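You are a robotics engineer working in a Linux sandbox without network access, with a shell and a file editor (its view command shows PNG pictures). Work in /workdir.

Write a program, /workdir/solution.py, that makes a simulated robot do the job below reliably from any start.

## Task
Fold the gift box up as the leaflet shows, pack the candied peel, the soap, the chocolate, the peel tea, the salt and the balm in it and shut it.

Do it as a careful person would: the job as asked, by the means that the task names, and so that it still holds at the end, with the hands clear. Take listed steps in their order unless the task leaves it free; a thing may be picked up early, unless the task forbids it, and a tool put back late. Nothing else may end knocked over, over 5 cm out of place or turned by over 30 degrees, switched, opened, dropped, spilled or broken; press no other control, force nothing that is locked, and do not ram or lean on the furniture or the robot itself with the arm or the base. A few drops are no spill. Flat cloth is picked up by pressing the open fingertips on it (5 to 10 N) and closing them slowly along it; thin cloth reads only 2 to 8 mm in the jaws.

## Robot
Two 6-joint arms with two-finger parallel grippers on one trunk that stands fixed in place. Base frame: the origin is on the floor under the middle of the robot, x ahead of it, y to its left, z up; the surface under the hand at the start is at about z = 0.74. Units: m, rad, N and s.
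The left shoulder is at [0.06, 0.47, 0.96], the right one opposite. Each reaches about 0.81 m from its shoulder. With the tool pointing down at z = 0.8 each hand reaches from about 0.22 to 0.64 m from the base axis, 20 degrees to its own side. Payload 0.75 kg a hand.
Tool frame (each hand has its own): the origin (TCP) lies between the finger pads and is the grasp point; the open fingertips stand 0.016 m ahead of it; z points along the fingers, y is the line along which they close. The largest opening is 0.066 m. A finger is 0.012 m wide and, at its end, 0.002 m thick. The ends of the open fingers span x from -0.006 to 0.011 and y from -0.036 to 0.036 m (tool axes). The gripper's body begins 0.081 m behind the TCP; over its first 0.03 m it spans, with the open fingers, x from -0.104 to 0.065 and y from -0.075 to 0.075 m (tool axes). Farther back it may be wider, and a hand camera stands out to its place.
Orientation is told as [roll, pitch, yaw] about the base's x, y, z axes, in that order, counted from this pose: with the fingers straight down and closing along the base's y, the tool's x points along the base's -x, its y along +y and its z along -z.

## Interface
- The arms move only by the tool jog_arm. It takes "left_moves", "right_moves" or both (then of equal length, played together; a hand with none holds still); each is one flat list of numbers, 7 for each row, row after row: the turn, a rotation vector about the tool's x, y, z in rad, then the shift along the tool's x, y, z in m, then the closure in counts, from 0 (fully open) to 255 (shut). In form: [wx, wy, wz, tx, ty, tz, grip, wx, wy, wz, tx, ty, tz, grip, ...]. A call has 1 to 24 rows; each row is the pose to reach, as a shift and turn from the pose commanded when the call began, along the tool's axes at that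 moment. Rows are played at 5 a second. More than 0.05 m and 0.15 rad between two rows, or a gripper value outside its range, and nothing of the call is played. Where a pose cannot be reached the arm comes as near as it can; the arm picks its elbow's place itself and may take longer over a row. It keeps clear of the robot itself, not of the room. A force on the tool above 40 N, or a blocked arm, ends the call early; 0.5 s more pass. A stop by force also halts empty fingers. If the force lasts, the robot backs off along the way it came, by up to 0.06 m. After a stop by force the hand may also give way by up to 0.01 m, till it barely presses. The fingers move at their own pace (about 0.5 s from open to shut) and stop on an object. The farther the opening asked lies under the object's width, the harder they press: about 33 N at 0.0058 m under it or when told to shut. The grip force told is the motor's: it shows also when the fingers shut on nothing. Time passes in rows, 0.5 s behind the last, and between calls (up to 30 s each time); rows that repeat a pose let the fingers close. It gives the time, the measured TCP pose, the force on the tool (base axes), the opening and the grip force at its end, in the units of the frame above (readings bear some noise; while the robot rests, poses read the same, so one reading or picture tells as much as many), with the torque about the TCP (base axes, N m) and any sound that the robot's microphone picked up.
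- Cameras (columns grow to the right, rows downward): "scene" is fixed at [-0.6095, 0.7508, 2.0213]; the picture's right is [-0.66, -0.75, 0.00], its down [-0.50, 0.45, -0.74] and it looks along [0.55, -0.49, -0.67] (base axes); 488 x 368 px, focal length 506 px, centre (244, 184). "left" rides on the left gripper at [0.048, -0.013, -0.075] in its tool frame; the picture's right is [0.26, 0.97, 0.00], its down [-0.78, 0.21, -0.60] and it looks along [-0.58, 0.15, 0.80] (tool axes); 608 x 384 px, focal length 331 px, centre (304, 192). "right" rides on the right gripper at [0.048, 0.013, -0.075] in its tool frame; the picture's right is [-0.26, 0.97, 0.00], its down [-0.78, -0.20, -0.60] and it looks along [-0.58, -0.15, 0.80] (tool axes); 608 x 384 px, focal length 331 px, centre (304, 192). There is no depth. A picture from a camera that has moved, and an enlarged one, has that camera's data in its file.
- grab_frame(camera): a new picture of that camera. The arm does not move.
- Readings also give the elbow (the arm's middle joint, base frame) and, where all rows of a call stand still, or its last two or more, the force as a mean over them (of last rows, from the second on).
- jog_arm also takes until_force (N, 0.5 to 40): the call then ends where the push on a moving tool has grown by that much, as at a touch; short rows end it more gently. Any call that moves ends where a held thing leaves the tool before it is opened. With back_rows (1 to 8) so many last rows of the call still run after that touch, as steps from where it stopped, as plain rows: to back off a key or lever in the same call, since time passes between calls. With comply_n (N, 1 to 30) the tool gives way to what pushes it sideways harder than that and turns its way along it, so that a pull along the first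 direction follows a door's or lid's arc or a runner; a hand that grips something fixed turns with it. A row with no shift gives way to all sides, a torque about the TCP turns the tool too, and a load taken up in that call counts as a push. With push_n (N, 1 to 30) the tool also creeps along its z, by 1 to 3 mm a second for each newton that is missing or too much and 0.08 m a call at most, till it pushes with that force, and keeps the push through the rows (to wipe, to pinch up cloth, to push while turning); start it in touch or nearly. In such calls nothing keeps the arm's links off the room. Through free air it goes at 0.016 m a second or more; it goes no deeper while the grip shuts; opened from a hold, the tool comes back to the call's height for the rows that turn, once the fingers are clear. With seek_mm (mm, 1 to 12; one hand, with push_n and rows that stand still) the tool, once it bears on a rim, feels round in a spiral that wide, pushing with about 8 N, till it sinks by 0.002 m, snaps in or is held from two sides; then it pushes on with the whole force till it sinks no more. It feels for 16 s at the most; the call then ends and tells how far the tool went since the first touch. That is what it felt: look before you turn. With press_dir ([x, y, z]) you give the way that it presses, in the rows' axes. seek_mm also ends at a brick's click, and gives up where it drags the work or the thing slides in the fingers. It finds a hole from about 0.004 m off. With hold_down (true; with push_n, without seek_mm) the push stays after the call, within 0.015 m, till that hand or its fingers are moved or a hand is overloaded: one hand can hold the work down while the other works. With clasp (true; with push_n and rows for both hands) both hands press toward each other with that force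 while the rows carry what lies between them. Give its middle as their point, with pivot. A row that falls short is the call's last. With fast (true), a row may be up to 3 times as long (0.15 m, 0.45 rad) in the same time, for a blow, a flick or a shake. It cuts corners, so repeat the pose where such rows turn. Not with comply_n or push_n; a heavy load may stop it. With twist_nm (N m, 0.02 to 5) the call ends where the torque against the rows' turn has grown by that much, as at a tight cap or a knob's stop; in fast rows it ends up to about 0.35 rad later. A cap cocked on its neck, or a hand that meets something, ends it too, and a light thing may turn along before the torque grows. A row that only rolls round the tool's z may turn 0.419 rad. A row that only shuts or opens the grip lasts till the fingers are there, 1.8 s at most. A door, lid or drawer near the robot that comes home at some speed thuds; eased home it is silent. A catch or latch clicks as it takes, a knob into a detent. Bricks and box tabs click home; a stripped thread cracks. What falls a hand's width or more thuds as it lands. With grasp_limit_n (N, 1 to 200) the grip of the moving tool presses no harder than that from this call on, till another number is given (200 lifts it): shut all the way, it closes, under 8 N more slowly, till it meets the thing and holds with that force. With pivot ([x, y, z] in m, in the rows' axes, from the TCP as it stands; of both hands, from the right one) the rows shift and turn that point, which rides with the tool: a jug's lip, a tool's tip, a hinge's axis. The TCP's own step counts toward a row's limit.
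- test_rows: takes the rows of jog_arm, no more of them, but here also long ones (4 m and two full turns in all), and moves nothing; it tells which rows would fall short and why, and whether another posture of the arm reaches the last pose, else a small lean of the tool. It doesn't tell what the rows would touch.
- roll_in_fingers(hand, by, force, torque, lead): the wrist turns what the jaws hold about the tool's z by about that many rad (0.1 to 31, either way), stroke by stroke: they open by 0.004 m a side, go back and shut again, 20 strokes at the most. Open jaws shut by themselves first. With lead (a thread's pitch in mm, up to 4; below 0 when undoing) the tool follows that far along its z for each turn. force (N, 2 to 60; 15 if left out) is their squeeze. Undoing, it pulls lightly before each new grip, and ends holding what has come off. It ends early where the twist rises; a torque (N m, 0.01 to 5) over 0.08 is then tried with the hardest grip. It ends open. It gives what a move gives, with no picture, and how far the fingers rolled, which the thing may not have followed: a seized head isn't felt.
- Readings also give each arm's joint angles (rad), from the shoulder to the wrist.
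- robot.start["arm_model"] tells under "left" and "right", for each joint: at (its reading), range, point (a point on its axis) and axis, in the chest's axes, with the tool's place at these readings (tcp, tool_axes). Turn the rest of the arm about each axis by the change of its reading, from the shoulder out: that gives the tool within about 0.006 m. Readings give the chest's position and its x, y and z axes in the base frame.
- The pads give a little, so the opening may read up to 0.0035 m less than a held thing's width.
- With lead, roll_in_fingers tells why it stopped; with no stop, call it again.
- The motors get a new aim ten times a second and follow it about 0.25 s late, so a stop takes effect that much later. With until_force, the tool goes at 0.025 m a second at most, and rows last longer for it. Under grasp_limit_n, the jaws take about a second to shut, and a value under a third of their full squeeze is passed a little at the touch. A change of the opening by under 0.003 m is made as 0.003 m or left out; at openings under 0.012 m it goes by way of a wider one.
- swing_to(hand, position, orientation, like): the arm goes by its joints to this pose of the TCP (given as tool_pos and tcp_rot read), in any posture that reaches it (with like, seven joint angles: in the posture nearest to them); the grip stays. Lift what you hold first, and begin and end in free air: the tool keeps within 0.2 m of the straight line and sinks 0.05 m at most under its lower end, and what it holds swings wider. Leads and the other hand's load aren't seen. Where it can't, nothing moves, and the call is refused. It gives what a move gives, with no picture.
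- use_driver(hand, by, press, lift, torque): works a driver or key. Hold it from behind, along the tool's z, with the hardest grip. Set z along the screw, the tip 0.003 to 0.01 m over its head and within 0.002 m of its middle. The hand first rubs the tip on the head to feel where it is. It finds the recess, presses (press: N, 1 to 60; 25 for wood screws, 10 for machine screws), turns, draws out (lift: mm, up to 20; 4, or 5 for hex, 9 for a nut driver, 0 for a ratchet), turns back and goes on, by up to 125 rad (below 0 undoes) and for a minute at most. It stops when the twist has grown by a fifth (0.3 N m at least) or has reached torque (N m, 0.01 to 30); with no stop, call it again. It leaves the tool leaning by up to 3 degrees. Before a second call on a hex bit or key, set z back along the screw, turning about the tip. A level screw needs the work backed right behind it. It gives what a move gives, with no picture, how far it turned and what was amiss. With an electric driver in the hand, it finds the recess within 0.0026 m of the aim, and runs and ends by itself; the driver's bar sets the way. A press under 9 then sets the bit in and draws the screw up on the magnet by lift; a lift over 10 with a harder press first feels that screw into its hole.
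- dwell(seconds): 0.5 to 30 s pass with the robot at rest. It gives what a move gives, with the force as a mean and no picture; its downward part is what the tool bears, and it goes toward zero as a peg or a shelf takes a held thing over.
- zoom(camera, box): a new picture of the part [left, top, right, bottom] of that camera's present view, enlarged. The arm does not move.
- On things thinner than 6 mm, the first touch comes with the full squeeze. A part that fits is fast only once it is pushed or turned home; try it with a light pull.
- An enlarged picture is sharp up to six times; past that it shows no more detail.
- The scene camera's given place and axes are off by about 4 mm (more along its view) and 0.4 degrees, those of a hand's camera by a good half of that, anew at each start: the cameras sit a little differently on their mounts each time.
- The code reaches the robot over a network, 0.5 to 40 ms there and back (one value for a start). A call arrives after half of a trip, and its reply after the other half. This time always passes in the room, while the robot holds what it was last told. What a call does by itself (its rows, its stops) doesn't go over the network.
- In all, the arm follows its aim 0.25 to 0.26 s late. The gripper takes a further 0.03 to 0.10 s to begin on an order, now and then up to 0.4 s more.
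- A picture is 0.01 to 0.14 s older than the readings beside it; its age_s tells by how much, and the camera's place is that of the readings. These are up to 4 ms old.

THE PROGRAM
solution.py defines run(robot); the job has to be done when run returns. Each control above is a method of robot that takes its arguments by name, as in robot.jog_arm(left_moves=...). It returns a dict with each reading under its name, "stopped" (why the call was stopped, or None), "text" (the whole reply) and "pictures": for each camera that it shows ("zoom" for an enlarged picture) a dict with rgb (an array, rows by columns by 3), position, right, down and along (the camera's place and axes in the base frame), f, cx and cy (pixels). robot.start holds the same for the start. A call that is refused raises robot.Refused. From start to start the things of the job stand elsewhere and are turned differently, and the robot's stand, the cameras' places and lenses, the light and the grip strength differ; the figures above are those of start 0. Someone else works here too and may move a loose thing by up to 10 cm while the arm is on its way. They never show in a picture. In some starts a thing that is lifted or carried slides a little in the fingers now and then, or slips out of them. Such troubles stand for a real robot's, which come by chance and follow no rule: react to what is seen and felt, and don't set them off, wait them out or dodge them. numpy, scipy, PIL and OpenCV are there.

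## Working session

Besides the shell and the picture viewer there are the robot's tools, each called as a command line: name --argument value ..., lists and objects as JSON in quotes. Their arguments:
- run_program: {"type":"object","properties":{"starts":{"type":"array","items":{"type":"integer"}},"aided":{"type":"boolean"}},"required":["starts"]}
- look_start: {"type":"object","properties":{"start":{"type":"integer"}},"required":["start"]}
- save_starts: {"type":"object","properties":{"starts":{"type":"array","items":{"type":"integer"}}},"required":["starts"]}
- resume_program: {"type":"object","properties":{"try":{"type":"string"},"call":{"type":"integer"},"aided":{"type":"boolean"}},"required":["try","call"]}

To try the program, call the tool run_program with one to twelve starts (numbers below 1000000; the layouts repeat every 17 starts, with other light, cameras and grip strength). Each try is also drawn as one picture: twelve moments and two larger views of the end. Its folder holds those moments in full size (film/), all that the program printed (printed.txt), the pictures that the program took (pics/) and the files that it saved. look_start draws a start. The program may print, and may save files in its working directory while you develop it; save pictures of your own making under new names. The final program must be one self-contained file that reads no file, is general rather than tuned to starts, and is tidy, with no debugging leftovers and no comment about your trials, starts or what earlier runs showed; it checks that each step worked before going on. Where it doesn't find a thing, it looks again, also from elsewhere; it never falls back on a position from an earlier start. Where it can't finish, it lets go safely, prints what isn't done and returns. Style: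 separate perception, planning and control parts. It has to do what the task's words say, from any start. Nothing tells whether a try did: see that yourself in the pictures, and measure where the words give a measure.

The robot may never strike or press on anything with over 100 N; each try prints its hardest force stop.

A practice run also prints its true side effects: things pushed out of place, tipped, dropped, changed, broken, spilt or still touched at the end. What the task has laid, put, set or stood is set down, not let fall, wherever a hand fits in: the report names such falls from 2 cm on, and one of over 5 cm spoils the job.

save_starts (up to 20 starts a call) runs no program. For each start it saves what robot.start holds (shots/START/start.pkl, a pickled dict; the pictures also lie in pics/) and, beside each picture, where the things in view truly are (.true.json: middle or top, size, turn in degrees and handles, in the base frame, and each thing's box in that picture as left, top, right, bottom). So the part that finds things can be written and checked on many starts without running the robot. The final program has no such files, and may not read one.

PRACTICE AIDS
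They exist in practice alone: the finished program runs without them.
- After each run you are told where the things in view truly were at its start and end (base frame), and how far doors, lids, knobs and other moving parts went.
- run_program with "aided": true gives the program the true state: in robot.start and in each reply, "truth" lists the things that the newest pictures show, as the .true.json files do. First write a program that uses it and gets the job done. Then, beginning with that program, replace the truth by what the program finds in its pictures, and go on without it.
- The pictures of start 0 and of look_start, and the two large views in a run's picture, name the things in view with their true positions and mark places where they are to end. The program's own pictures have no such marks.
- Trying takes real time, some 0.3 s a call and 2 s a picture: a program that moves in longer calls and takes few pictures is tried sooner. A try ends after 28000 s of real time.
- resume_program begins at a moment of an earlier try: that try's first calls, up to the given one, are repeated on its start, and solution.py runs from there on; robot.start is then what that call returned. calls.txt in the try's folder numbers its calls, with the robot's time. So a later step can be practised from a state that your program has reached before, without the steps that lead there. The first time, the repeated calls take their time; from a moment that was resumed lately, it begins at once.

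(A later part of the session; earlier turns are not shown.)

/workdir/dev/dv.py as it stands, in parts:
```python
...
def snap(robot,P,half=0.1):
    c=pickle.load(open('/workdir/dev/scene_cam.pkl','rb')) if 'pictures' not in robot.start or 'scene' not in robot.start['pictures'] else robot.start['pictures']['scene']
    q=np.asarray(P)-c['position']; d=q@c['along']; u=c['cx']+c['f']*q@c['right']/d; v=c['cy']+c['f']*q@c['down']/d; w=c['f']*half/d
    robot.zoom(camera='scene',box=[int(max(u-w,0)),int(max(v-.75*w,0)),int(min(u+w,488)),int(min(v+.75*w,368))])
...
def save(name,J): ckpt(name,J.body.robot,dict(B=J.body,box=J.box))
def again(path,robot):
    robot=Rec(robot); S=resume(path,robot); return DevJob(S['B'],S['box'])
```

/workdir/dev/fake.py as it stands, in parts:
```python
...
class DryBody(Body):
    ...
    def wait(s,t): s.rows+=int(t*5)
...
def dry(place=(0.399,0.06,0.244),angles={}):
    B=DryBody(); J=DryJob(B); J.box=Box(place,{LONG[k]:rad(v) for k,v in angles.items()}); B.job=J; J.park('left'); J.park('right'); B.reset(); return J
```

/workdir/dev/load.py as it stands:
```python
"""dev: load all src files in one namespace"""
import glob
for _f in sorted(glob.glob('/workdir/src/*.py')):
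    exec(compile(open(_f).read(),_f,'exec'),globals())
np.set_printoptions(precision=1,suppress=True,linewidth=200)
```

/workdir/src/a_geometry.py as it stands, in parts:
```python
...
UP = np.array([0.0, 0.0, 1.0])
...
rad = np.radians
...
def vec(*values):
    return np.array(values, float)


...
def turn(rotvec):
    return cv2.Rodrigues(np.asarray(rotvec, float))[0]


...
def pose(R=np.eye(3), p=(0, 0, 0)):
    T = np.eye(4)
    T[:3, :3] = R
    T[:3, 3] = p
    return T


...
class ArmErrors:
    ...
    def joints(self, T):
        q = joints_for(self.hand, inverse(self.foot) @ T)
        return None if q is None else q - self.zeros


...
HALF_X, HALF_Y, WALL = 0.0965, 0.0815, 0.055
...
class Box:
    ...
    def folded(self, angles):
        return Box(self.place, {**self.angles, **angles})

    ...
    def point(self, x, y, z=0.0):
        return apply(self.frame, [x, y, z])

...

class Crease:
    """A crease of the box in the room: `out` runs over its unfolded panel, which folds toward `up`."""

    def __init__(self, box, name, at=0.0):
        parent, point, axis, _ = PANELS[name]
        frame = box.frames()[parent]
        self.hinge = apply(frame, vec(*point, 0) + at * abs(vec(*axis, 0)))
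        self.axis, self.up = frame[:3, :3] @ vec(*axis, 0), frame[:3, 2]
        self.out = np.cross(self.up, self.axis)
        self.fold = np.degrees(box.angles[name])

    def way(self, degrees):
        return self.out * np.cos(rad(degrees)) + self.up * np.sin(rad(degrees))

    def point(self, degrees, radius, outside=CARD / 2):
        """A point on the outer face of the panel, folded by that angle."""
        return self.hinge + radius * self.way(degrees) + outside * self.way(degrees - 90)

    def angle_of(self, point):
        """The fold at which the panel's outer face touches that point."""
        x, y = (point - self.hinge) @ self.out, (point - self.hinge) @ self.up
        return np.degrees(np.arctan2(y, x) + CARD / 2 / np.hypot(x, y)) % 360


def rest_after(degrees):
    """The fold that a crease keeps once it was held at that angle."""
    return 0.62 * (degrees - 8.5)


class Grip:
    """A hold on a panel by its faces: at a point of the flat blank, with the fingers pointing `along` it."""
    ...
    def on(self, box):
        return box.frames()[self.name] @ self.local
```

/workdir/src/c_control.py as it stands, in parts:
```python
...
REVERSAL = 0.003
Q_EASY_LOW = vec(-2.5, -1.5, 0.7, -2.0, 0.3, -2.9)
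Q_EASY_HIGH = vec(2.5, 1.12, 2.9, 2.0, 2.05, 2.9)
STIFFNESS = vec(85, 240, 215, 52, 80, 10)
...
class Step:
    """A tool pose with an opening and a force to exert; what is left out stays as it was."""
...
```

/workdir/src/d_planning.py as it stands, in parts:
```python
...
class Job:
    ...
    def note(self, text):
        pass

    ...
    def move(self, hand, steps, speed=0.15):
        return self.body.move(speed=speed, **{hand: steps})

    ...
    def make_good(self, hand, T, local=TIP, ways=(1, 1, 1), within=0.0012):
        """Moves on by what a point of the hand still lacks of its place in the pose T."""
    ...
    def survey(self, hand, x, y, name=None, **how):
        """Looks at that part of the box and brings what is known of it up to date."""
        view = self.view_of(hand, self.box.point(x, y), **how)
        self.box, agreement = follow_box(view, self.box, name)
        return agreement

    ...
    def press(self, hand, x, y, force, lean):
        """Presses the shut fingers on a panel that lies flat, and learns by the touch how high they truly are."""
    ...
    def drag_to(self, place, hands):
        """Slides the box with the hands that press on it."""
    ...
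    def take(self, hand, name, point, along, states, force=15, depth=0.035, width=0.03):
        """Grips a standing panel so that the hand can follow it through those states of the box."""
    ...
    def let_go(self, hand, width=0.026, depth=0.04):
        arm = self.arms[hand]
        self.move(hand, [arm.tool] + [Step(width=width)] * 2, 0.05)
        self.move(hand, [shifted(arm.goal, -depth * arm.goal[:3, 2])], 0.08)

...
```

View /workdir/m.png

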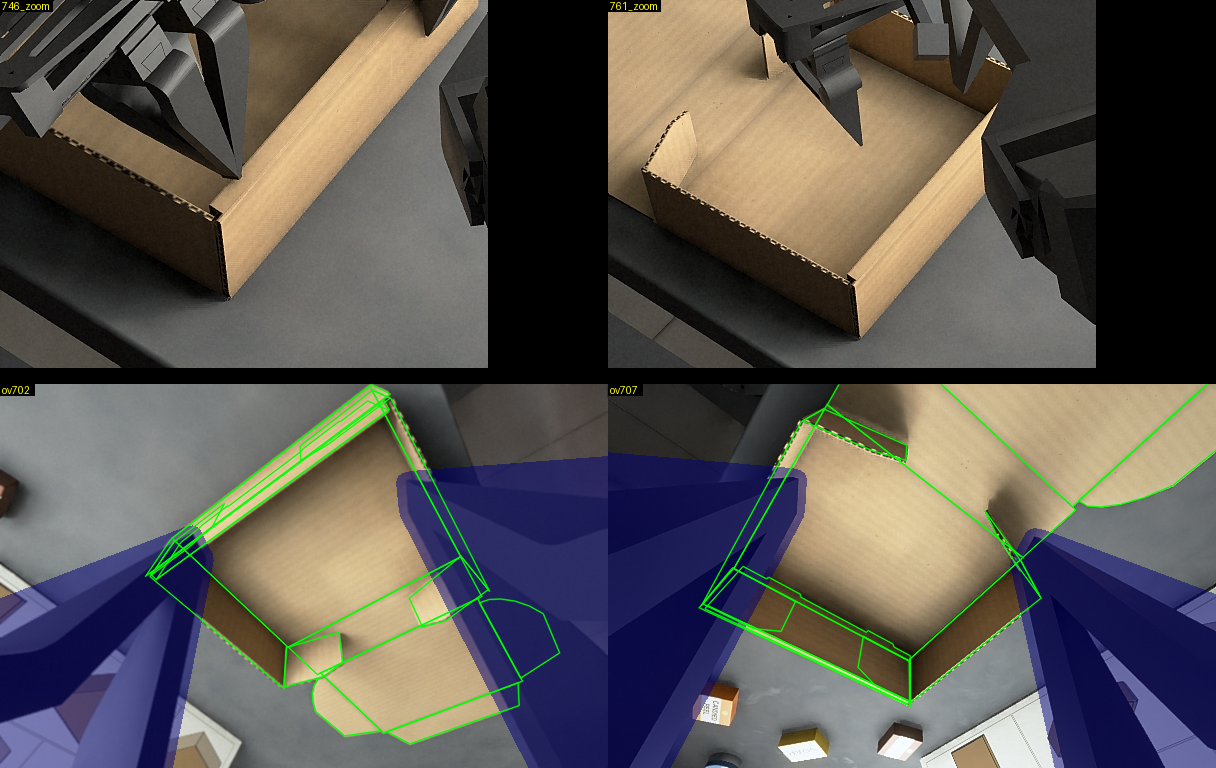

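```bash
cd /workdir && cat dev/fake.py dev/t2.py && cat src/b_perception.py
```

```text
"""kinematic dry run: checks reach and clearances"""
from dv import *
from scipy.spatial import cKDTree, ConvexHull
def surf(h,step=0.008):
    H=ConvexHull(h); out=[]
    for s in H.simplices:
        a,b,c=h[s]; n=int(max(np.linalg.norm(a-b),np.linalg.norm(a-c),np.linalg.norm(b-c))/step)+1
        out+=[a+(b-a)*i/n+(c-a)*j/n for i in range(n+1) for j in range(n+1-i)]
    out=np.array(out); return out[np.unique(np.round(out/step*1.3),axis=0,return_index=True)[1]]
_H=hand_hulls(0); FP=[surf(h) for h in _H[:2]]; BP=np.vstack([surf(h,0.012) for h in _H[2:]])
def pts(hand,q,w):
    e,wr,T=chain(hand,q)
    return apply(T,np.vstack([FP[0]+[0,w/2,0],FP[1]-[0,w/2,0]])),apply(T,BP),e+(wr-e)*np.linspace(0,1,12)[:,None]
class DryBody(Body):
    def __init__(s,start=11):
        class R: pass
        r=R(); r.start=pickle.load(open(f'/workdir/shots/{start}/start.pkl','rb')); super().__init__(r); s.reset(); s.job=None; s.rows=0
    def reset(s): s.m=dict(hands=9,table=9,stand=9,leaf=9,box=9,bend=9,q1=0,q5=0,q4=9,q3=0)
    def report(s,tag): print(f"{tag:22s}",' '.join(f"{k}={v*1000:.0f}" if k in('hands','table','stand','leaf','box') else f"{k}={v:.2f}" for k,v in s.m.items()),'rows',s.rows); s.reset()
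    def play(s,plan,**kw):
        for row in zip(*plan.values()):
            s.rows+=1
            for h,(q,st) in zip(plan,row):
                a=s.arms[h]; a.aim=a.q=q; a.read=forward(h,q); a.grip=a.width=st.width; a.push=st.push
            P={h:pts(h,a.q,a.width) for h,a in s.arms.items()}; m=s.m
            L,R=[np.vstack(P[h][:2]) for h in HANDS]
            m['hands']=min(m['hands'],cKDTree(L).query(R,distance_upper_bound=0.1)[0].min(),cKDTree(L).query(P['right'][2])[0].min()-0.04,cKDTree(R).query(P['left'][2])[0].min()-0.04)
            for h in plan:
                A=np.vstack(P[h][:2]); q=s.arms[h].q
                m['table']=min(m['table'],P[h][1][:,2].min()-TABLE)
                m['stand']=min(m['stand'],np.maximum(A[:,0]-0.183,A[:,2]-0.835).min())
                m['leaf']=min(m['leaf'],np.maximum.reduce([0.61+(A[:,2]-TABLE)*0.35-A[:,0],A[:,1]-0.2,A[:,2]-1.05]).min())
                if s.job is not None:
                    fr=s.job.box.frames(); rim=np.einsum('nij,nj->ni',np.array([fr[n] for n in NAMES])[RIM_PANEL][:,:3],np.c_[RIM_POINT,np.ones(len(RIM_POINT))])
                    m['box']=min(m['box'],cKDTree(rim).query(P[h][1])[0].min())
                m['bend']=min(m['bend'],q[2]-CRANK); m['q1']=max(m['q1'],q[1]); m['q5']=max(m['q5'],abs(q[5])); m['q4']=min(m['q4'],q[4]); m['q3']=max(m['q3'],abs(q[3]))
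        return True
    def limit_grip(s,h,f): pass
    def wait(s,t): s.rows+=int(t*5)
    def look(s,h): return None
    def swing(s,h,q): s.arms[h].adrift=False; s.travel(h,q)
class DryJob(Job):
    def note(s,text):
        if not text.startswith(" "): s.body.report(text)
    def survey(s,hand,x,y,name=None,**how): s.view_of(hand,s.box.point(x,y),**how)
def dry(place=(0.399,0.06,0.244),angles={}):
    B=DryBody(); J=DryJob(B); J.box=Box(place,{LONG[k]:rad(v) for k,v in angles.items()}); B.job=J; J.park('left'); J.park('right'); B.reset(); return J
import sys; sys.path.insert(0,'/workdir/dev')
from fake import *
n,S=pickle.load(open('/workdir/runs/032_start11/sq.pkl','rb')); B=S['B']; box=Box([0.371,0.043,0.03],S['box'].angles)
R=B.arms['right']; L=B.arms['left']
print(apply(inverse(box.frame),apply(R.tool,TIP))*1000)
PR=np.vstack(pts('right',R.q,R.width)[:2]); tree=cKDTree(PR)
fr=box.frames(); rim=cKDTree(np.einsum('nij,nj->ni',np.array([fr[n] for n in NAMES])[RIM_PANEL][:,:3],np.c_[RIM_POINT,np.ones(len(RIM_POINT))]))
out=[]
for az in range(-90,31,15):
  for lean in (15,25,35,45):
    for roll in range(0,360,30):
      T=finger_pose(box.point(-0.065,-0.078,0.06),leaning(vec(np.cos(rad(az)),np.sin(rad(az)),0),lean),vec(np.cos(rad(roll)),np.sin(rad(roll)),0))
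      if not L.at_ease(T): continue
      P=pts('left',L.joints(T),0); A=np.vstack(P[:2])
      out.append((min(tree.query(A)[0].min(),rim.query(P[1])[0].min(),np.maximum(A[:,0]-0.183,A[:,2]-0.835).min())*1000,az,lean,roll,np.round(L.joints(T),1)))
for o in sorted(out,key=lambda o:-o[0])[:12]: print(o)

# ======================================================================
# Perception
# ======================================================================

def camera_pose(picture):
    u, _, v = np.linalg.svd(np.column_stack([picture["right"], picture["down"], picture["along"]]))
    return pose(u @ v, picture["position"])


def sample(image, uv):
    grid = uv.reshape(-1, 1, 2) if uv.ndim == 2 else uv
    grid = grid.astype(np.float32)
    return cv2.remap(image, grid[..., 0], grid[..., 1], cv2.INTER_LINEAR).reshape(uv.shape[:-1] + image.shape[2:])


def in_front(points, near=0.01):
    """The part of a polygon (camera frame) that lies before the camera."""
    kept = []
    for a, b in zip(points, np.roll(points, -1, 0)):
        if a[2] >= near:
            kept.append(a)
        if (a[2] >= near) != (b[2] >= near):
            kept.append(a + (b - a) * (near - a[2]) / (b[2] - a[2]))
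    return np.array(kept)


class View:
    """A picture from a hand's camera, with the arm's state at that time."""

    def __init__(self, picture, hand, told_mount, width, errors):
        self.rgb, self.f = picture["rgb"], picture["f"]
        self.centre = vec(picture["cx"] - 0.5, picture["cy"] - 0.5)
        self.shape = self.rgb.shape[:2]
        self.hand, self.told_mount, self.width = hand, told_mount, width
        self.read = camera_pose(picture) @ inverse(told_mount)
        self.q = joints_for(hand, self.read)
        self.camera = self.camera_by(errors)
        soft = cv2.GaussianBlur(self.rgb.astype(np.float32), (0, 0), 0.7)
        self.warmth = soft[..., 0] - soft[..., 2]
        tint = np.log(soft[..., 0] + 12) - np.log(soft[..., 2] + 12)
        self.tint = tint
        self.hidden = np.zeros(self.shape, np.float32)
        for hull in finger_hulls(width):
            self.hide(apply(inverse(errors.mount(told_mount)), hull), 8 if errors.values.any() else 20)

    @property
    def evidence(self):
        """+1 where card is seen, -1 where something else is, 0 where the robot hides it."""
        return (np.where(self.tint > 0.25, 1, -1) * (1 - self.hidden)).astype(np.float32)

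    def camera_by(self, errors):
        return errors.tool(self.q, self.read) @ errors.mount(self.told_mount)

    def pixels(self, Q):
        """Pixels of points given in the camera's frame."""
        return self.centre + self.f * Q[..., :2] / np.maximum(Q[..., 2:], 1e-3)

    def project(self, P):
        return self.pixels(apply(inverse(self.camera), P))

    def on_plane(self, uv, z):
        rays = np.concatenate([(uv - self.centre) / self.f, np.ones(uv.shape[:-1] + (1,))], -1) @ self.camera[:3, :3].T
        return self.camera[:3, 3] + rays * ((z - self.camera[2, 3]) / np.minimum(rays[..., 2:], -1e-3))

    def hide(self, Q, margin, near=0.006):
        """Marks what the convex body with the corners Q (camera frame) covers."""
        front, back = Q[Q[:, 2] >= near], Q[Q[:, 2] < near]
        if len(front) == 0:
            return
        if len(back):
            t = (near - front[:, None, 2]) / (back[None, :, 2] - front[:, None, 2])
            front = np.vstack([front, (front[:, None] + t[..., None] * (back[None] - front[:, None])).reshape(-1, 3)])
        hull = cv2.convexHull(np.clip(self.pixels(front), -2e4, 2e4).astype(np.int32))
        cv2.fillConvexPoly(self.hidden, hull, 1.0)
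        cv2.polylines(self.hidden, [hull], True, 1.0, 2 * margin)

    def card_edges(self, uv, outward, reach, hidden=None):
        """How far along `outward` the card ends, near each pixel uv, and where such an end was found."""
        k = 3
        steps = np.arange(-reach - k, reach + k + 1.0)
        line = uv[:, None] + steps[None, :, None] * outward[:, None]
        warmth, tint = sample(self.warmth, line), sample(self.tint, line)
        lost = sample(1 - (self.hidden if hidden is None else hidden), line) < 0.99

        def at(offset):
            return slice(k + offset, len(steps) - k + offset)

        drop = warmth[:, at(-1)] - warmth[:, at(1)] + 0.5 * (warmth[:, at(-2)] - warmth[:, at(2)])
        fits = (tint[:, at(-3)] > 0.2) & (tint[:, at(-3)] - tint[:, at(3)] > 0.15) & ~lost[:, at(-3)] & ~lost[:, at(3)]
        score = np.where(fits, drop, 0) * np.exp(-0.5 * (steps[at(0)] / (0.9 * reach)) ** 2)
        i, j = np.arange(len(uv)), np.clip(score.argmax(1), 1, score.shape[1] - 2)
        a, b, c = drop[i, j - 1], drop[i, j], drop[i, j + 1]
        offset = steps[at(0)][j] + np.clip(0.5 * (a - c) / np.minimum(a - 2 * b + c, -1e-3), -1, 1)
        visible = ~lost[:, len(steps) // 2]
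        return offset, (score[i, j] > 8) & visible, visible


def _rim_points(step=0.004):
    rows = []
    for index, name in enumerate(NAMES):
        for a, b in zip(OUTLINES[name], np.roll(OUTLINES[name], -1, 0)):
            n = int(np.linalg.norm(b - a) / step)
            rows += [[index, *(a + (k + 0.5) / n * (b - a)), *unit(b - a)] for k in range(n)]
    rows = np.array(rows)
    return rows[:, 0].astype(int), rows[:, 1:4], rows[:, 4:]


def _carried_by(name):
    return [] if name is None else [name] + _carried_by(PANELS[name][0])


RIM_PANEL, RIM_POINT, RIM_WAY = _rim_points()
MOVES = np.array([[crease in _carried_by(name) for crease in NAMES] for name in NAMES])


def box_mask(view, box, camera=None):
    to_camera = inverse(view.camera if camera is None else camera)
    mask = np.zeros(view.shape, np.uint8)
    for name, frame in box.frames().items():
        Q = in_front(apply(to_camera @ frame, OUTLINES[name]))
        if len(Q) > 2:
            cv2.fillPoly(mask, [np.round(np.clip(view.pixels(Q), -3e4, 3e4) * 16).astype(np.int32)], 1, 8, 4)
    return mask.astype(np.float32)


def silhouette(view, box, camera):
    """Points on the box's outline as seen: their panels, places (camera frame) and outward ways (picture)."""
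    frames = box.frames()
    T = np.array([inverse(camera) @ frames[name] for name in NAMES])[RIM_PANEL]
    Q = np.einsum("nij,nj->ni", T[:, :3, :3], RIM_POINT) + T[:, :3, 3]
    uv = view.pixels(Q)
    along = view.pixels(Q + 1e-3 * np.einsum("nij,nj->ni", T[:, :3, :3], RIM_WAY)) - uv
    outward = along[:, ::-1] * [1, -1] / (np.linalg.norm(along, axis=1, keepdims=True) + 1e-9)
    mask = box_mask(view, box, camera)
    step = sample(mask, uv - 3 * outward) - sample(mask, uv + 3 * outward)
    outward *= np.sign(step)[:, None]
    keep = ((abs(step) > 0.8) & (Q[:, 2] > 0.03) & (sample(mask, uv + 6 * outward) < 0.2)
            & np.all((uv > 5) & (uv < vec(*view.shape[::-1]) - 6), axis=1))
    face = T[:, :3, 2]
    Q = Q + face * np.sign(((view.pixels(Q + 1e-3 * face) - uv) * outward).sum(1))[:, None] * CARD / 2
    return RIM_PANEL[keep], Q[keep], outward[keep]


def pixel_rates(view, Q, outward):
    """Pixels moved outward for each metre that the points Q move (camera frame)."""
    return np.column_stack([outward, -(outward * Q[:, :2]).sum(1) / Q[:, 2]]) * view.f / Q[:, 2:]


def robust_step(J, offsets, prior, pull, reach):
    """Least squares that lets go of strays; gives the step, its information and the residuals."""
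    x = np.zeros(J.shape[1])
    for scale in (1.0, 0.5, 0.25, 0.25, 0.25, 0.25):
        weight = 1 / (1 + ((offsets - J @ x) / (scale * reach)) ** 2) / (reach / 3) ** 2
        information = (J * weight[:, None]).T @ J
        x = np.linalg.solve(information + prior, (J * weight[:, None]).T @ offsets + prior @ pull)
    return x, information, offsets - J @ x


def fit_camera(view, box, camera, reaches=(40, 40, 30, 20, 14, 10, 6, 4, 3, 3)):
    """The camera's pose by the box's outline, its information, and the share of the outline that agrees."""
    prior = np.diag([1 / 0.02 ** 2] * 3 + [1 / 0.004 ** 2] * 3)
    for reach in reaches:
        _, Q, outward = silhouette(view, box, camera)
        if len(Q) < 20:
            return None
        offsets, found, visible = view.card_edges(view.pixels(Q), outward, reach)
        if found.sum() < 20:
            return None
        rates = pixel_rates(view, Q[found], outward[found])
        J = -np.hstack([np.cross(Q[found], rates), rates])
        x, information, rest = robust_step(J, offsets[found], prior, np.zeros(6), reach)
        camera = camera @ twist(x)
    return camera, information, (abs(rest) < 1).sum() / max(visible.sum(), 60)


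def fit_box(views, box, doubt, slack=0.01, reaches=(30, 20, 14, 10, 6, 4, 3, 3)):
    """The box as the views show it, and the share of each panel's outline that agrees.

    `doubt` tells for some creases by how many degrees they may be off; `slack` does so for the place, in m.
    """
    spread = np.r_[slack, slack, slack * 6, [rad(doubt.get(name, 0.5)) for name in NAMES[1:]],
                   np.tile([0.002] * 3 + [0.0006] * 3, len(views))]
    first = np.r_[box.place, list(box.angles.values()), np.zeros(6 * len(views))]
    x, n = first.copy(), 2 + len(NAMES)
    for reach in reaches:
        creases = [Crease(box, name) for name in NAMES[1:]]
        blocks, offsets, panels, shown = [], [], [], []
        for k, view in enumerate(views):
            camera = view.camera @ twist(x[n + 6 * k:n + 6 * k + 6])
            panel, Q, outward = silhouette(view, box, camera)
            if len(Q) == 0:
                continue
            offset, found, visible = view.card_edges(view.pixels(Q), outward, reach)
            shown.append(panel[visible])
            panel, Q = panel[found], Q[found]
            rates = pixel_rates(view, Q, outward[found])
            P, ways = apply(camera, Q), rates @ camera[:3, :3].T
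            J = np.zeros((len(Q), len(x)))
            J[:, :2] = ways[:, :2]
            J[:, 2] = (np.cross(UP, P - box.point(0, 0)) * ways).sum(1)
            for c, crease in enumerate(creases):
                J[:, 3 + c] = (np.cross(crease.axis, P - crease.hinge) * ways).sum(1) * MOVES[panel, c + 1]
            J[:, n + 6 * k:n + 6 * k + 6] = -np.hstack([np.cross(Q, rates), rates])
            blocks.append(J), offsets.append(offset[found]), panels.append(panel)
        if sum(map(len, blocks)) < 20:
            return box, Agreement(np.zeros(0, int), np.zeros(0, int))
        step, _, rest = robust_step(np.vstack(blocks), np.concatenate(offsets), np.diag(4 / spread ** 2), first - x,
                                    reach)
        x += step
        box = Box(x[:3], dict(zip(NAMES[1:], x[3:n])))
    return box, Agreement(np.concatenate(shown), np.concatenate(panels)[abs(rest) < 1.5])


class Agreement:
    """For each panel, how many points of its outline should be seen, and how many were."""

    def __init__(self, shown, found):
        self.shown, self.found = (np.bincount(panels, minlength=len(NAMES)) for panels in (shown, found))

    def share(self, *names):
        picks = [NAMES.index(name) for name in names or NAMES]
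        return self.found[picks].sum() / max(self.shown[picks].sum(), 10 if names else 40)


def search_box(view, box, count=5):
    """Likely places of the box, anywhere near: its shadow from the camera is matched with the card seen."""
    cell, low, half, found = 0.005, vec(-0.2, -0.6), 76, []
    grid = low + cell * np.stack(np.mgrid[:250, :260], -1)
    Q = apply(inverse(view.camera), np.concatenate([grid, np.full(grid.shape[:2] + (1,), TABLE)], -1))
    evidence = sample(view.evidence, view.pixels(Q)) * (Q[..., 2] > 0.02)
    eye = view.camera[:3, 3]
    for yaw in np.arange(-np.pi, np.pi, rad(5)):
        shape = np.zeros((2 * half + 1,) * 2, np.float32)
        for name, frame in Box([*box.place[:2], yaw], box.angles).frames().items():
            P = apply(frame, OUTLINES[name])
            P = eye + (P - eye) * (eye[2] - TABLE) / np.maximum(eye[2] - P[:, 2:], 0.03)
            corners = (P[:, :2] - box.place[:2])[:, ::-1] / cell + half
            cv2.fillPoly(shape, [np.round(corners * 16).astype(np.int32)], 1.0, 8, 4)
        score = cv2.matchTemplate(evidence, shape, cv2.TM_CCORR)
        at = np.unravel_index(score.argmax(), score.shape)
        found.append((score.max(), Box([*(low + cell * (np.array(at) + half)), yaw], box.angles)))
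    return [box for _, box in sorted(found, key=lambda item: -item[0])[:count]]


def search_fold(view, box, name, degrees):
    """The box with that crease at the one of these angles that covers the card seen best."""
    evidence = view.evidence
    return max((box.folded({name: rad(a)}) for a in degrees), key=lambda box: (box_mask(view, box) * evidence).sum())


def follow_box(view, box, name=None):
    """The box as it is now, given how it was thought to be and the crease that was last worked on."""
    doubt = {crease: 4 for crease, angle in box.angles.items() if angle > rad(8)}

    def fitted(box, slack):
        if name is None:
            return fit_box([view], box, doubt, slack)
        box = fit_box([view], box, {**doubt, name: 15}, slack, (30, 20, 12, 6))[0]
        box = search_fold(view, box, name, range(0, 125, 3))
        return fit_box([view], box, {**doubt, name: 10}, 0.004, (12, 8, 6, 4, 3, 3))

    fits = [fitted(box, 0.01)]
    if fits[0][1].share() < 0.85:
        fits += [fitted(guess, 0.015) for guess in search_box(view, box)]
    return max(fits, key=lambda fit: fit[1].share())


def finger_edges():
    """Points and ways along the fingers' outline as their own camera sees it, and a point within."""
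    y, rows = OPEN / 2, []
    lines = (((0.0008, y, 0.016), (0.0074, y, 0.016), 8),
             ((-0.0014, y + 0.0002, 0.014), (-0.0149, y + 0.0038, -0.024), 16),
             ((0.0095, y + 0.0041, 0.013), (0.0152, y + 0.015, -0.014), 16))
    for side in (vec(1, 1, 1), vec(1, -1, 1)):
        for a, b, n in lines:
            a, b = side * a, side * b
            rows += [[a + t * (b - a), unit(b - a), side * (0.002, y + 0.004, -0.002)] for t in np.linspace(0, 1, n)]
    return np.moveaxis(np.array(rows), 1, 0)


def find_fingertips(views):
    """Where the middle between the open fingertips lies in the camera's frame, from views over the card."""
    to_camera = inverse(views[0].told_mount)
    points, ways, within = finger_edges()
    shift, nothing = np.zeros(3), np.zeros(views[0].shape, np.float32)
    for reach in (30, 30, 18, 10, 5, 3, 3):
        Q = apply(to_camera, points) + shift
        uv = views[0].pixels(Q)
        along = views[0].pixels(Q + 1e-3 * ways @ to_camera[:3, :3].T) - uv
        inward = along[:, ::-1] * [1, -1] / np.linalg.norm(along, axis=1, keepdims=True)
        inward *= np.sign(((views[0].pixels(apply(to_camera, within) + shift) - uv) * inward).sum(1))[:, None]
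        seen = [view.card_edges(uv, inward, reach, nothing) for view in views]
        J = np.vstack([pixel_rates(views[0], Q, inward)[found] for _, found, _ in seen])
        offsets = np.concatenate([offsets[found] for offsets, found, _ in seen])
        x, information, _ = robust_step(J, offsets, np.eye(3) / 0.003 ** 2, -shift, reach)
        shift += x
    return apply(to_camera, TIP) + shift, information


def whitener(information, noise):
    """Weights for a measurement with that information and some further, independent noise."""
    n = len(information)
    covariance = np.linalg.inv(information + 1e-3 * np.eye(n)) + np.diag(np.square(noise))
    return np.linalg.cholesky(np.linalg.inv(covariance)).T


def calibrate(sightings, fingertips):
    """The errors of both arms and the blank's place that best explain all sightings, and each one's misfit.

    A sighting is (view, camera pose in the blank's frame, its information, the blank's rough place).
    """
    n = len(ArmErrors.SPREAD)
    weights = [whitener(information / 4, [0.0015] * 3 + [0.0004] * 3) for _, _, information, _ in sightings]
    tip_weights = {hand: whitener(information / 4, [0.0002] * 3) for hand, (_, information) in fingertips.items()}
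    mounts = {view.hand: view.told_mount for view, *_ in sightings}

    def unpack(x):
        return {hand: ArmErrors(hand, x[k * n:(k + 1) * n]) for k, hand in enumerate(HANDS)}, x[2 * n:]

    def misfit(x):
        errors, place = unpack(x)
        rows = [x[:2 * n] / np.tile(ArmErrors.SPREAD, 2)]
        for hand, (tip, _) in fingertips.items():
            rows.append(tip_weights[hand] @ (apply(inverse(errors[hand].mount(mounts[hand])), TIP) - tip))
        for (view, camera, _, _), weight in zip(sightings, weights):
            seen = Box(place).frame @ camera
            rows.append(weight @ twist_of(inverse(seen) @ view.camera_by(errors[view.hand])))
        return np.concatenate(rows)

    x = np.r_[np.zeros(2 * n), np.median([place for *_, place in sightings], axis=0)]
    x = least_squares(misfit, x, x_scale=0.01, max_nfev=15).x
    x = least_squares(misfit, x, x_scale=0.01, loss="soft_l1", f_scale=2.0, max_nfev=15).x
    rest = np.sqrt((misfit(x)[-6 * len(sightings):].reshape(-1, 6) ** 2).mean(1))
    return (*unpack(x), rest)


def calibrate_on_blank(views):
    """The arms' errors and the flat blank's place from views of it, or None where they don't agree."""
    def sighting(view, guesses, camera):
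        fits = [(fit_camera(view, box, camera), box) for box in guesses]
        fits = [(fit, box) for fit, box in fits if fit and fit[2] > 0.8]
        if fits:
            (camera, information, _), box = max(fits, key=lambda item: item[0][2])
            return view, inverse(box.frame) @ camera, information, box.place

    fingertips = {hand: find_fingertips([view for view in views if view.hand == hand]) for hand in HANDS}
    sightings = [sighting(view, search_box(view, Box(FOLDING_PLACE), 4), view.camera) for view in views]
    for _ in range(2):
        sightings = [found for found in sightings if found]
        if min(sum(found[0].hand == hand for found in sightings) for hand in HANDS) < 3:
            return None
        errors, place, rest = calibrate(sightings, fingertips)
        sightings = [sighting(view, [Box(place)], view.camera_by(errors[view.hand])) for view in views]
    good = [sum(found is not None and found[0].hand == hand for found in sightings) for hand in HANDS]
    return (errors, Box(place)) if rest.max() < 2.5 and min(good) >= 6 else None
```

```bash
cd /workdir && python3 - <<'EOF'
s=open('src/a_geometry.py').read()
s=s.replace('''class Crease:
    """A crease of the box in the room''','''class TippedBox(Box):
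    """The box with its lid flat on the table and its tray tipped up by the back wall's fold."""

    @property
    def frame(self):
        R, hinge = turn([-self.angles["back wall"], 0, 0]), vec(0, HALF_Y, 0)
        return super().frame @ pose(R, hinge - R @ hinge)


class Crease:
    """A crease of the box in the room''')
open('src/a_geometry.py','w').write(s)
s=open('src/d_planning.py').read()
s+='''
    # ---- the back wall and the lid ----

    def raise_back_wall(self, end=92):
        """Tips the tray over onto its back wall, long enough for that crease to set."""
        def states(*degrees):
            return [TippedBox(self.box.place, {**self.box.angles, "back wall": rad(a)}) for a in np.linspace(*degrees, 10)]

        there = states(0, end)
        grip = self.take("left", "left side", (-0.133, -0.04, 0), (1, 0.25), there, 30)
        self.move("left", [Step(grip.on(box), push=-min(k, 4) * UP) for k, box in enumerate(there)], 0.08)
        self.make_good("left", grip.on(there[-1]), within=0.002)
        self.body.wait(6.0)
        self.note("  tipped")
        self.move("left", [Step(grip.on(box), push=0) for box in states(end, 0)], 0.08)
        self.make_good("left", grip.on(there[0]), within=0.002)
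        self.box = self.box.folded({"back wall": rad(rest_after(90))})
        self.let_go("left")
'''
open('src/d_planning.py','w').write(s)
EOF
cat > dev/t1.py <<'EOF'
import sys; sys.path.insert(0,'/workdir/dev')
from fake import *
A=dict(RS=89,LS=89,RBE=75,LBE=75,RFE=90,LFE=90,FW=90,WT=78,IW=101)
for pl in ((0.384,0.041,0.035),(0.39,0.08,0),(0.39,0.12,0),(0.39,0.16,0)):
    J=dry(pl,A)
    try: J.raise_back_wall(); J.note(str(pl))
    except Failed as e: print(pl,e)
    for a in (0,30,60,92):
        for side in (1,-1):
            g=Grip("left side", (-0.133, -0.04, 0), (1, 0.25), side); print(a,side,J.arms['left'].errors.joints(g.on(TippedBox(pl,{**J.box.angles,'back wall':rad(a)}))),end=' ')
        print()
EOF
python3 dev/t1.py
```

```text
(0.384, 0.041, 0.035) the left hand cannot reach the left side
0 1 [ 1.2  1.   0.8 -0.1  1.5 -0.4] 0 -1 [ 1.2  1.   0.9 -0.1  1.5  2.8] 
30 1 [ 1.   0.5  1.7  0.2  0.8 -0.6] 30 -1 [1.  0.5 1.7 0.2 0.7 2.5] 
60 1 [ 0.8  0.2  2.2  1.5  0.5 -2. ] 60 -1 [0.8 0.2 2.2 1.5 0.5 1.1] 
92 1 [ 0.4  0.4  2.5  2.   1.3 -3. ] 92 -1 [0.4 0.5 2.5 2.  1.3 0.1] 
(0.39, 0.08, 0)        hands=228 table=36 stand=32 leaf=241 box=35 bend=0.90 q1=0.83 q5=2.74 q4=0.51 q3=1.81 rows 115
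0 1 [ 1.1  0.9  1.2 -0.1  1.4 -0.4] 0 -1 [ 1.1  0.8  1.2 -0.1  1.3  2.7] 
30 1 [ 1.   0.4  1.8  0.2  0.7 -0.7] 30 -1 [1.  0.4 1.8 0.2 0.7 2.4] 
60 1 [ 0.7  0.1  2.3  1.4  0.6 -2.1] 60 -1 [0.7 0.2 2.3 1.4 0.6 1. ] 
92 1 [ 0.2  0.4  2.5  1.8  1.3 -3. ] 92 -1 [0.2 0.5 2.5 1.8 1.3 0.2] 
(0.39, 0.12, 0)        hands=268 table=36 stand=32 leaf=250 box=35 bend=1.14 q1=0.71 q5=2.72 q4=0.53 q3=1.66 rows 115
0 1 [ 1.1  0.7  1.4 -0.1  1.2 -0.4] 0 -1 [ 1.1  0.7  1.4 -0.1  1.2  2.7] 
30 1 [ 0.9  0.3  2.   0.2  0.7 -0.8] 30 -1 [0.9 0.3 2.  0.3 0.7 2.3] 
60 1 [ 0.6  0.1  2.4  1.4  0.7 -2.1] 60 -1 [0.5 0.1 2.4 1.4 0.7 0.9] 
92 1 [ 0.1  0.4  2.5  1.6  1.3 -3. ] 92 -1 [0.1 0.5 2.5 1.6 1.4 0.1] 
(0.39, 0.16, 0)        hands=308 table=36 stand=32 leaf=256 box=35 bend=1.33 q1=0.61 q5=2.70 q4=0.56 q3=1.51 rows 115
0 1 [ 1.1  0.6  1.6 -0.1  1.1 -0.4] 0 -1 [ 1.   0.6  1.6 -0.2  1.1  2.7] 
30 1 [ 0.8  0.2  2.1  0.3  0.6 -0.9] 30 -1 [0.8 0.2 2.1 0.3 0.6 2.2] 
60 1 [ 0.4  0.   2.5  1.3  0.7 -2.2] 60 -1 [0.4 0.1 2.5 1.3 0.7 0.9] 
92 1 [-0.1  0.4  2.5  1.5  1.4 -3. ] 92 -1 [-0.1  0.5  2.5  1.5  1.4  0.1] 
```

```bash
cd /workdir && sed -i 's/(-0.133, -0.04, 0), (1, 0.25), there, 30)/(-0.133, -0.03, 0), (1, 0.1), there, 30)/' src/d_planning.py && python3 dev/t1.py | grep -v "^[0-9]" ; cat > solution.py <<'EOF'
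import sys; sys.path.insert(0,'/workdir/dev')
from dv import *
def run(robot):
    J=again('046_start11/latched',robot); J.watch='left'; J.cheat=True
    L,R=J.arms['left'],J.arms['right']; B=J.body
    J.raise_back_wall(); J.note('  back')
    J.survey('left',0,0.12,'back wall',distance=0.33); J.note('bw'); snap(B.robot,J.box.point(0,0.08,0.05),0.22)
    save('bw',J)
EOF
```

```text
(0.384, 0.041, 0.035) the left hand cannot reach the left side
(0.39, 0.08, 0)        hands=274 table=10 stand=32 leaf=249 box=9 bend=1.16 q1=0.70 q5=2.69 q4=0.47 q3=1.88 rows 115
(0.39, 0.12, 0)        hands=314 table=10 stand=32 leaf=256 box=9 bend=1.36 q1=0.66 q5=2.66 q4=0.49 q3=1.74 rows 115
(0.39, 0.16, 0)        hands=354 table=10 stand=32 leaf=261 box=9 bend=1.52 q1=0.66 q5=2.63 q4=0.51 q3=1.59 rows 115
```

resume_program --try "046_start11" --call 707 --aided true

```text
start 11: the program crashed; ended at 1051 s after 0 calls; force stops 0; side effects: none; picture: runs/047_start11/film.png
truly, at the start (base frame, m): gift box middle [0.399, 0.06, 0.741], turned 14.0 degrees; candied peel middle [0.353, -0.23, 0.749], turned -71.0 degrees; gift box inside top [0.398, 0.061, 0.743], turned 14.0 degrees; soap middle [0.479, -0.242, 0.749], turned -123.0 degrees; chocolate middle [0.572, -0.156, 0.748], turned -77.0 degrees; peel tea middle [0.299, -0.372, 0.749], turned -97.0 degrees; salt middle [0.419, -0.365, 0.749], turned -114.0 degrees; balm middle [0.607, -0.331, 0.748], turned -76.0 degrees; gift box left side middle [0.278, 0.029, 0.741], turned to 0.0 degrees (shut 90.0, open 0.0); gift box left front ear middle [0.305, -0.075, 0.741], turned to -0.0 degrees (shut 90.0, open 0.0); gift box left back ear middle [0.252, 0.133, 0.741], turned to 0.0 degrees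 (shut 90.0, open 0.0); gift box front wall middle [0.426, -0.046, 0.741], turned to -0.0 degrees (shut 90.0, open 0.0); gift box wall top middle [0.433, -0.076, 0.741], turned to -0.0 degrees (shut 90.0, open 0.0); gift box back wall middle [0.372, 0.166, 0.741], turned to -0.0 degrees (shut 90.0, open 0.0); gift box inner wall middle [0.441, -0.106, 0.741], turned to -0.0 degrees (shut 90.0, open 0.0); gift box left lid wing middle [0.236, 0.242, 0.741], turned to 0.0 degrees (shut 90.0, open 0.0)
truly, at the end (base frame, m): gift box middle [0.384, 0.043, 0.742], turned 2.0 degrees; candied peel middle [0.353, -0.23, 0.749], turned -71.0 degrees; gift box inside top [0.384, 0.045, 0.743], turned 2.0 degrees; soap middle [0.479, -0.242, 0.749], turned -123.0 degrees; chocolate middle [0.572, -0.156, 0.748], turned -77.0 degrees; peel tea middle [0.299, -0.372, 0.749], turned -97.0 degrees; salt middle [0.419, -0.365, 0.749], turned -114.0 degrees; balm middle [0.607, -0.331, 0.748], turned -76.0 degrees; gift box left back ear middle [0.312, 0.126, 0.77], turned to 75.6 degrees (shut 90.0, open 0.0); gift box back wall middle [0.38, 0.153, 0.741], turned to -0.0 degrees (shut 90.0, open 0.0); gift box right back ear middle [0.45, 0.132, 0.77], turned to 75.1 degrees (shut 90.0, open 0.0); gift box left side middle [0.287, 0.04, 0.769], turned to 88.8 degrees (shut 90.0, open 0.0); gift box lid middle [0.376, 0.256, 0.741], turned to 0.0 degrees (shut 90.0, open 0.0); gift box left lid wing middle [0.263, 0.256, 0.742], turned to 0.1 degrees (shut 90.0, open 0.0); gift box wall top middle [0.387, -0.035, 0.797], turned to 78.2 degrees (shut 90.0, open 0.0); gift box right side middle [0.481, 0.047, 0.769], turned to 88.8 degrees (shut 90.0, open 0.0)
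truly, parts that move: gift box left side turns from 90 (shut) to 0 (open) degrees: 0 at the start, 0 to 88.8 on the way, 88.8 at the end; gift box left front ear turns from 90 (shut) to 0 (open) degrees: -0 at the start, -0 to 89.9 on the way, 89.6 at the end; gift box left back ear turns from 90 (shut) to 0 (open) degrees: 0 at the start, 0 to 75.6 on the way, 75.6 at the end; gift box front wall turns from 90 (shut) to 0 (open) degrees: -0 at the start, -0 to 90.3 on the way, 89.6 at the end; gift box wall top turns from 90 (shut) to 0 (open) degrees: -0 at the start, -0 to 79.6 on the way, 78.2 at the end; gift box back wall turns from 90 (shut) to 0 (open) degrees: -0 at the start, -0 to -0 on the way, -0 at the end; gift box inner wall turns from 90 (shut) to 0 (open) degrees: -0 at the start, -0 to 100.9 on the way, 100.9 at the end; gift box left lid wing turns from 90 (shut) to 0 (open) degrees: 0 at the start, 0 to 0.1 on the way, 0.1 at the end
Traceback (most recent call last):
  File "solution.py", line 6, in run
    J.raise_back_wall(); J.note('  back')
    ~~~~~~~~~~~~~~~~~^^
  File "/workdir/src/d_planning.py", line 347, in raise_back_wall
    grip = self.take("left", "left side", (-0.133, -0.03, 0), (1, 0.1), there, 30)
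  File "/workdir/src/d_planning.py", line 135, in take
    raise Failed(f"the {hand} hand cannot reach the {name}")
load.Failed: the left hand cannot reach the left side
```

```bash
cd /workdir && sed -i 's/(-0.133, -0.03, 0), (1, 0.1), there, 30)/(-0.133, -0.04, 0), (1, 0.25), there, 30)/' src/d_planning.py && cat > solution.py <<'EOF'
import sys; sys.path.insert(0,'/workdir/dev')
from dv import *
def run(robot):
    J=again('046_start11/latched',robot); J.watch='left'; J.cheat=True
    L,R=J.arms['left'],J.arms['right']; B=J.body
    J.press('left',0,0.02,14,35); J.drag_to(vec(0.385,0.09,J.box.place[2]),['left']); J.survey('left',0,0.05)
    J.raise_back_wall(); J.note('  back')
    J.survey('left',0,0.12,'back wall',distance=0.33); J.note('bw'); snap(B.robot,J.box.point(0,0.08,0.05),0.22)
    save('bw',J)
EOF
```

```text
(no output)
```

resume_program --try "046_start11" --call 707 --aided true

```text
start 11: the program ran to its end; ended at 1110 s after 39 calls; force stops 0; side effects: none; picture: runs/048_start11/film.png
truly, at the start (base frame, m): gift box middle [0.399, 0.06, 0.741], turned 14.0 degrees; candied peel middle [0.353, -0.23, 0.749], turned -71.0 degrees; gift box inside top [0.398, 0.061, 0.743], turned 14.0 degrees; soap middle [0.479, -0.242, 0.749], turned -123.0 degrees; chocolate middle [0.572, -0.156, 0.748], turned -77.0 degrees; peel tea middle [0.299, -0.372, 0.749], turned -97.0 degrees; salt middle [0.419, -0.365, 0.749], turned -114.0 degrees; balm middle [0.607, -0.331, 0.748], turned -76.0 degrees; gift box left side middle [0.278, 0.029, 0.741], turned to 0.0 degrees (shut 90.0, open 0.0); gift box left front ear middle [0.305, -0.075, 0.741], turned to -0.0 degrees (shut 90.0, open 0.0); gift box left back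 ear middle [0.252, 0.133, 0.741], turned to 0.0 degrees (shut 90.0, open 0.0); gift box front wall middle [0.426, -0.046, 0.741], turned to -0.0 degrees (shut 90.0, open 0.0); gift box wall top middle [0.433, -0.076, 0.741], turned to -0.0 degrees (shut 90.0, open 0.0); gift box back wall middle [0.372, 0.166, 0.741], turned to -0.0 degrees (shut 90.0, open 0.0); gift box inner wall middle [0.441, -0.106, 0.741], turned to -0.0 degrees (shut 90.0, open 0.0); gift box left lid wing middle [0.236, 0.242, 0.741], turned to 0.0 degrees (shut 90.0, open 0.0)
truly, at the end (base frame, m): gift box middle [0.377, 0.118, 0.742], turned 12.0 degrees; candied peel middle [0.353, -0.23, 0.749], turned -71.0 degrees; gift box inside top [0.376, 0.12, 0.743], turned 12.0 degrees; soap middle [0.479, -0.242, 0.749], turned -123.0 degrees; chocolate middle [0.572, -0.156, 0.748], turned -77.0 degrees; peel tea middle [0.299, -0.372, 0.749], turned -97.0 degrees; salt middle [0.419, -0.365, 0.749], turned -114.0 degrees; balm middle [0.607, -0.331, 0.748], turned -76.0 degrees; gift box left back ear middle [0.292, 0.187, 0.77], turned to 75.8 degrees (shut 90.0, open 0.0); gift box right back ear middle [0.426, 0.216, 0.77], turned to 75.5 degrees (shut 90.0, open 0.0); gift box back wall middle [0.354, 0.225, 0.742], turned to -1.0 degrees (shut 90.0, open 0.0); gift box lid middle [0.333, 0.327, 0.744], turned to 2.8 degrees (shut 90.0, open 0.0); gift box left lid wing middle [0.221, 0.307, 0.744], turned to -0.0 degrees (shut 90.0, open 0.0); gift box left side middle [0.281, 0.098, 0.77], turned to 88.6 degrees (shut 90.0, open 0.0); gift box lid flap middle [0.313, 0.424, 0.748], turned to 1.3 degrees (shut 90.0, open 0.0); gift box right lid wing middle [0.443, 0.353, 0.744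], turned to 0.2 degrees (shut 90.0, open 0.0)
truly, parts that move: gift box left side turns from 90 (shut) to 0 (open) degrees: 0 at the start, 0 to 88.8 on the way, 88.6 at the end; gift box left front ear turns from 90 (shut) to 0 (open) degrees: -0 at the start, -0 to 89.6 on the way, 89.6 at the end; gift box left back ear turns from 90 (shut) to 0 (open) degrees: 0 at the start, 0 to 75.8 on the way, 75.8 at the end; gift box front wall turns from 90 (shut) to 0 (open) degrees: -0 at the start, -0 to 89.6 on the way, 89.6 at the end; gift box wall top turns from 90 (shut) to 0 (open) degrees: -0 at the start, -0 to 78.2 on the way, 78.2 at the end; gift box back wall turns from 90 (shut) to 0 (open) degrees: -0 at the start, -2.3 to 14.9 on the way, -1 at the end; gift box inner wall turns from 90 (shut) to 0 (open) degrees: -0 at the start, -0 to 100.9 on the way, 100.9 at the end; gift box left lid wing turns from 90 (shut) to 0 (open) degrees: 0 at the start, 0 to 0.1 on the way, -0 at the end
[729]   gripped: w=2.1 sq=24 F=12 e=[ 2.6  1.2 -2.1] | box [0.386, 0.089, 0.742] y2 t0 RS=88.8 LS=88.8 LBE=75.6 LFE=89.6 FW=89.6 WT=78.2 IW=100.9
[733]   tipped: w=2.1 sq=24 F=6 e=[-2.7 -0.1 -2.2] | box [0.379, 0.228, 0.806] y1 t32 RS=88.5 LS=88.6 RBE=75.5 LBE=75.8 LFE=89.6 FW=89.6 WT=78.2 IW=100.9 BW=13.8
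[741]   back: w=26.0 sq=0 F=5 e=[ 0.8 -1.1 -0. ] | box [0.377, 0.118, 0.742] y12 t0 RS=88.6 LS=88.6 LBE=75.8 LFE=89.6 FW=89.6 WT=78.2 IW=100.9 BW=-1
[745] bw: (376.3,115.3,11.9) RS=89 LS=89 RBE=77 LBE=74 RFE=90 LFE=90 FW=91 WT=75 IW=98 BW=2 sh=0.98 | box [0.377, 0.118, 0.742] y12 t0 LS=88.6 RBE=75.5 LBE=75.8 BW=-1 LID=2.8 FLAP=1.3
CKPT bw 746
```

```bash
cd /workdir && python3 - <<'EOF'
s=open('src/d_planning.py').read()
s=s.replace('''self.take("left", "left side", (-0.133, -0.04, 0), (1, 0.25), there, 30)''','''self.take("left", "front wall", (-0.02, -0.1, CARD), (0, 1), there, 40, 0.05, 0.036)''')
s=s.replace('''def raise_back_wall(self, end=92)''','''def raise_back_wall(self, end=98)''')
s=s.replace('''push=-min(k, 4) * UP) for k, box in enumerate(there)], 0.08)''','''push=-min(k, 2) * UP) for k, box in enumerate(there)], 0.08)''')
s=s.replace('''        self.box = self.box.folded({"back wall": rad(rest_after(90))})
        self.let_go("left")''','''        self.box = self.box.folded({"back wall": rad(rest_after(90))})
        self.let_go("left", 0.03, 0.05)''')
open('src/d_planning.py','w').write(s)
EOF
sed -i 's/for pl in .*/for pl in ((0.376,0.115,0.21),(0.39,0.08,0),(0.39,0.12,0),(0.39,0.16,0)):/' dev/t1.py; python3 dev/t1.py | grep -v "^[0-9]" ; cat > solution.py <<'EOF'
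import sys; sys.path.insert(0,'/workdir/dev')
from dv import *
def run(robot):
    J=again('048_start11/bw',robot); J.watch='left'; J.cheat=True
    L,R=J.arms['left'],J.arms['right']; B=J.body
    J.raise_back_wall(); J.note('  back')
    J.survey('left',0,0.12,'back wall',distance=0.33); J.note('bw'); snap(B.robot,J.box.point(0,0.08,0.05),0.22)
    save('bw',J)
EOF
```

```text
(0.376, 0.115, 0.21) the left hand cannot reach the front wall
(0.39, 0.08, 0)        hands=246 table=63 stand=123 leaf=171 box=43 bend=0.66 q1=0.98 q5=1.29 q4=0.64 q3=1.79 rows 116
(0.39, 0.12, 0)        hands=286 table=63 stand=123 leaf=172 box=43 bend=0.94 q1=0.85 q5=1.30 q4=0.65 q3=1.68 rows 115
(0.39, 0.16, 0)        hands=326 table=63 stand=123 leaf=173 box=43 bend=1.14 q1=0.75 q5=1.30 q4=0.66 q3=1.56 rows 114
```

```bash
cd /workdir && sed -i 's/Q_EASY_LOW = vec(-2.5, -1.5, 0.7, -2.0, 0.3, -2.9)/Q_EASY_LOW = vec(-2.5, -1.5, 0.7, -2.4, 0.3, -2.9)/; s/Q_EASY_HIGH = vec(2.5, 1.12, 2.9, 2.0, 2.05, 2.9)/Q_EASY_HIGH = vec(2.5, 1.12, 2.9, 2.4, 2.05, 2.9)/' src/c_control.py; python3 dev/t1.py | grep -v "^[0-9]"
```

```text
(0.376, 0.115, 0.21)   hands=280 table=63 stand=60 leaf=167 box=43 bend=0.88 q1=0.88 q5=1.55 q4=0.45 q3=2.02 rows 115
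(0.39, 0.08, 0)        hands=246 table=63 stand=123 leaf=171 box=43 bend=0.66 q1=0.98 q5=1.29 q4=0.64 q3=1.79 rows 116
(0.39, 0.12, 0)        hands=286 table=63 stand=123 leaf=172 box=43 bend=0.94 q1=0.85 q5=1.30 q4=0.65 q3=1.68 rows 115
(0.39, 0.16, 0)        hands=326 table=63 stand=123 leaf=173 box=43 bend=1.14 q1=0.75 q5=1.30 q4=0.66 q3=1.56 rows 114
```

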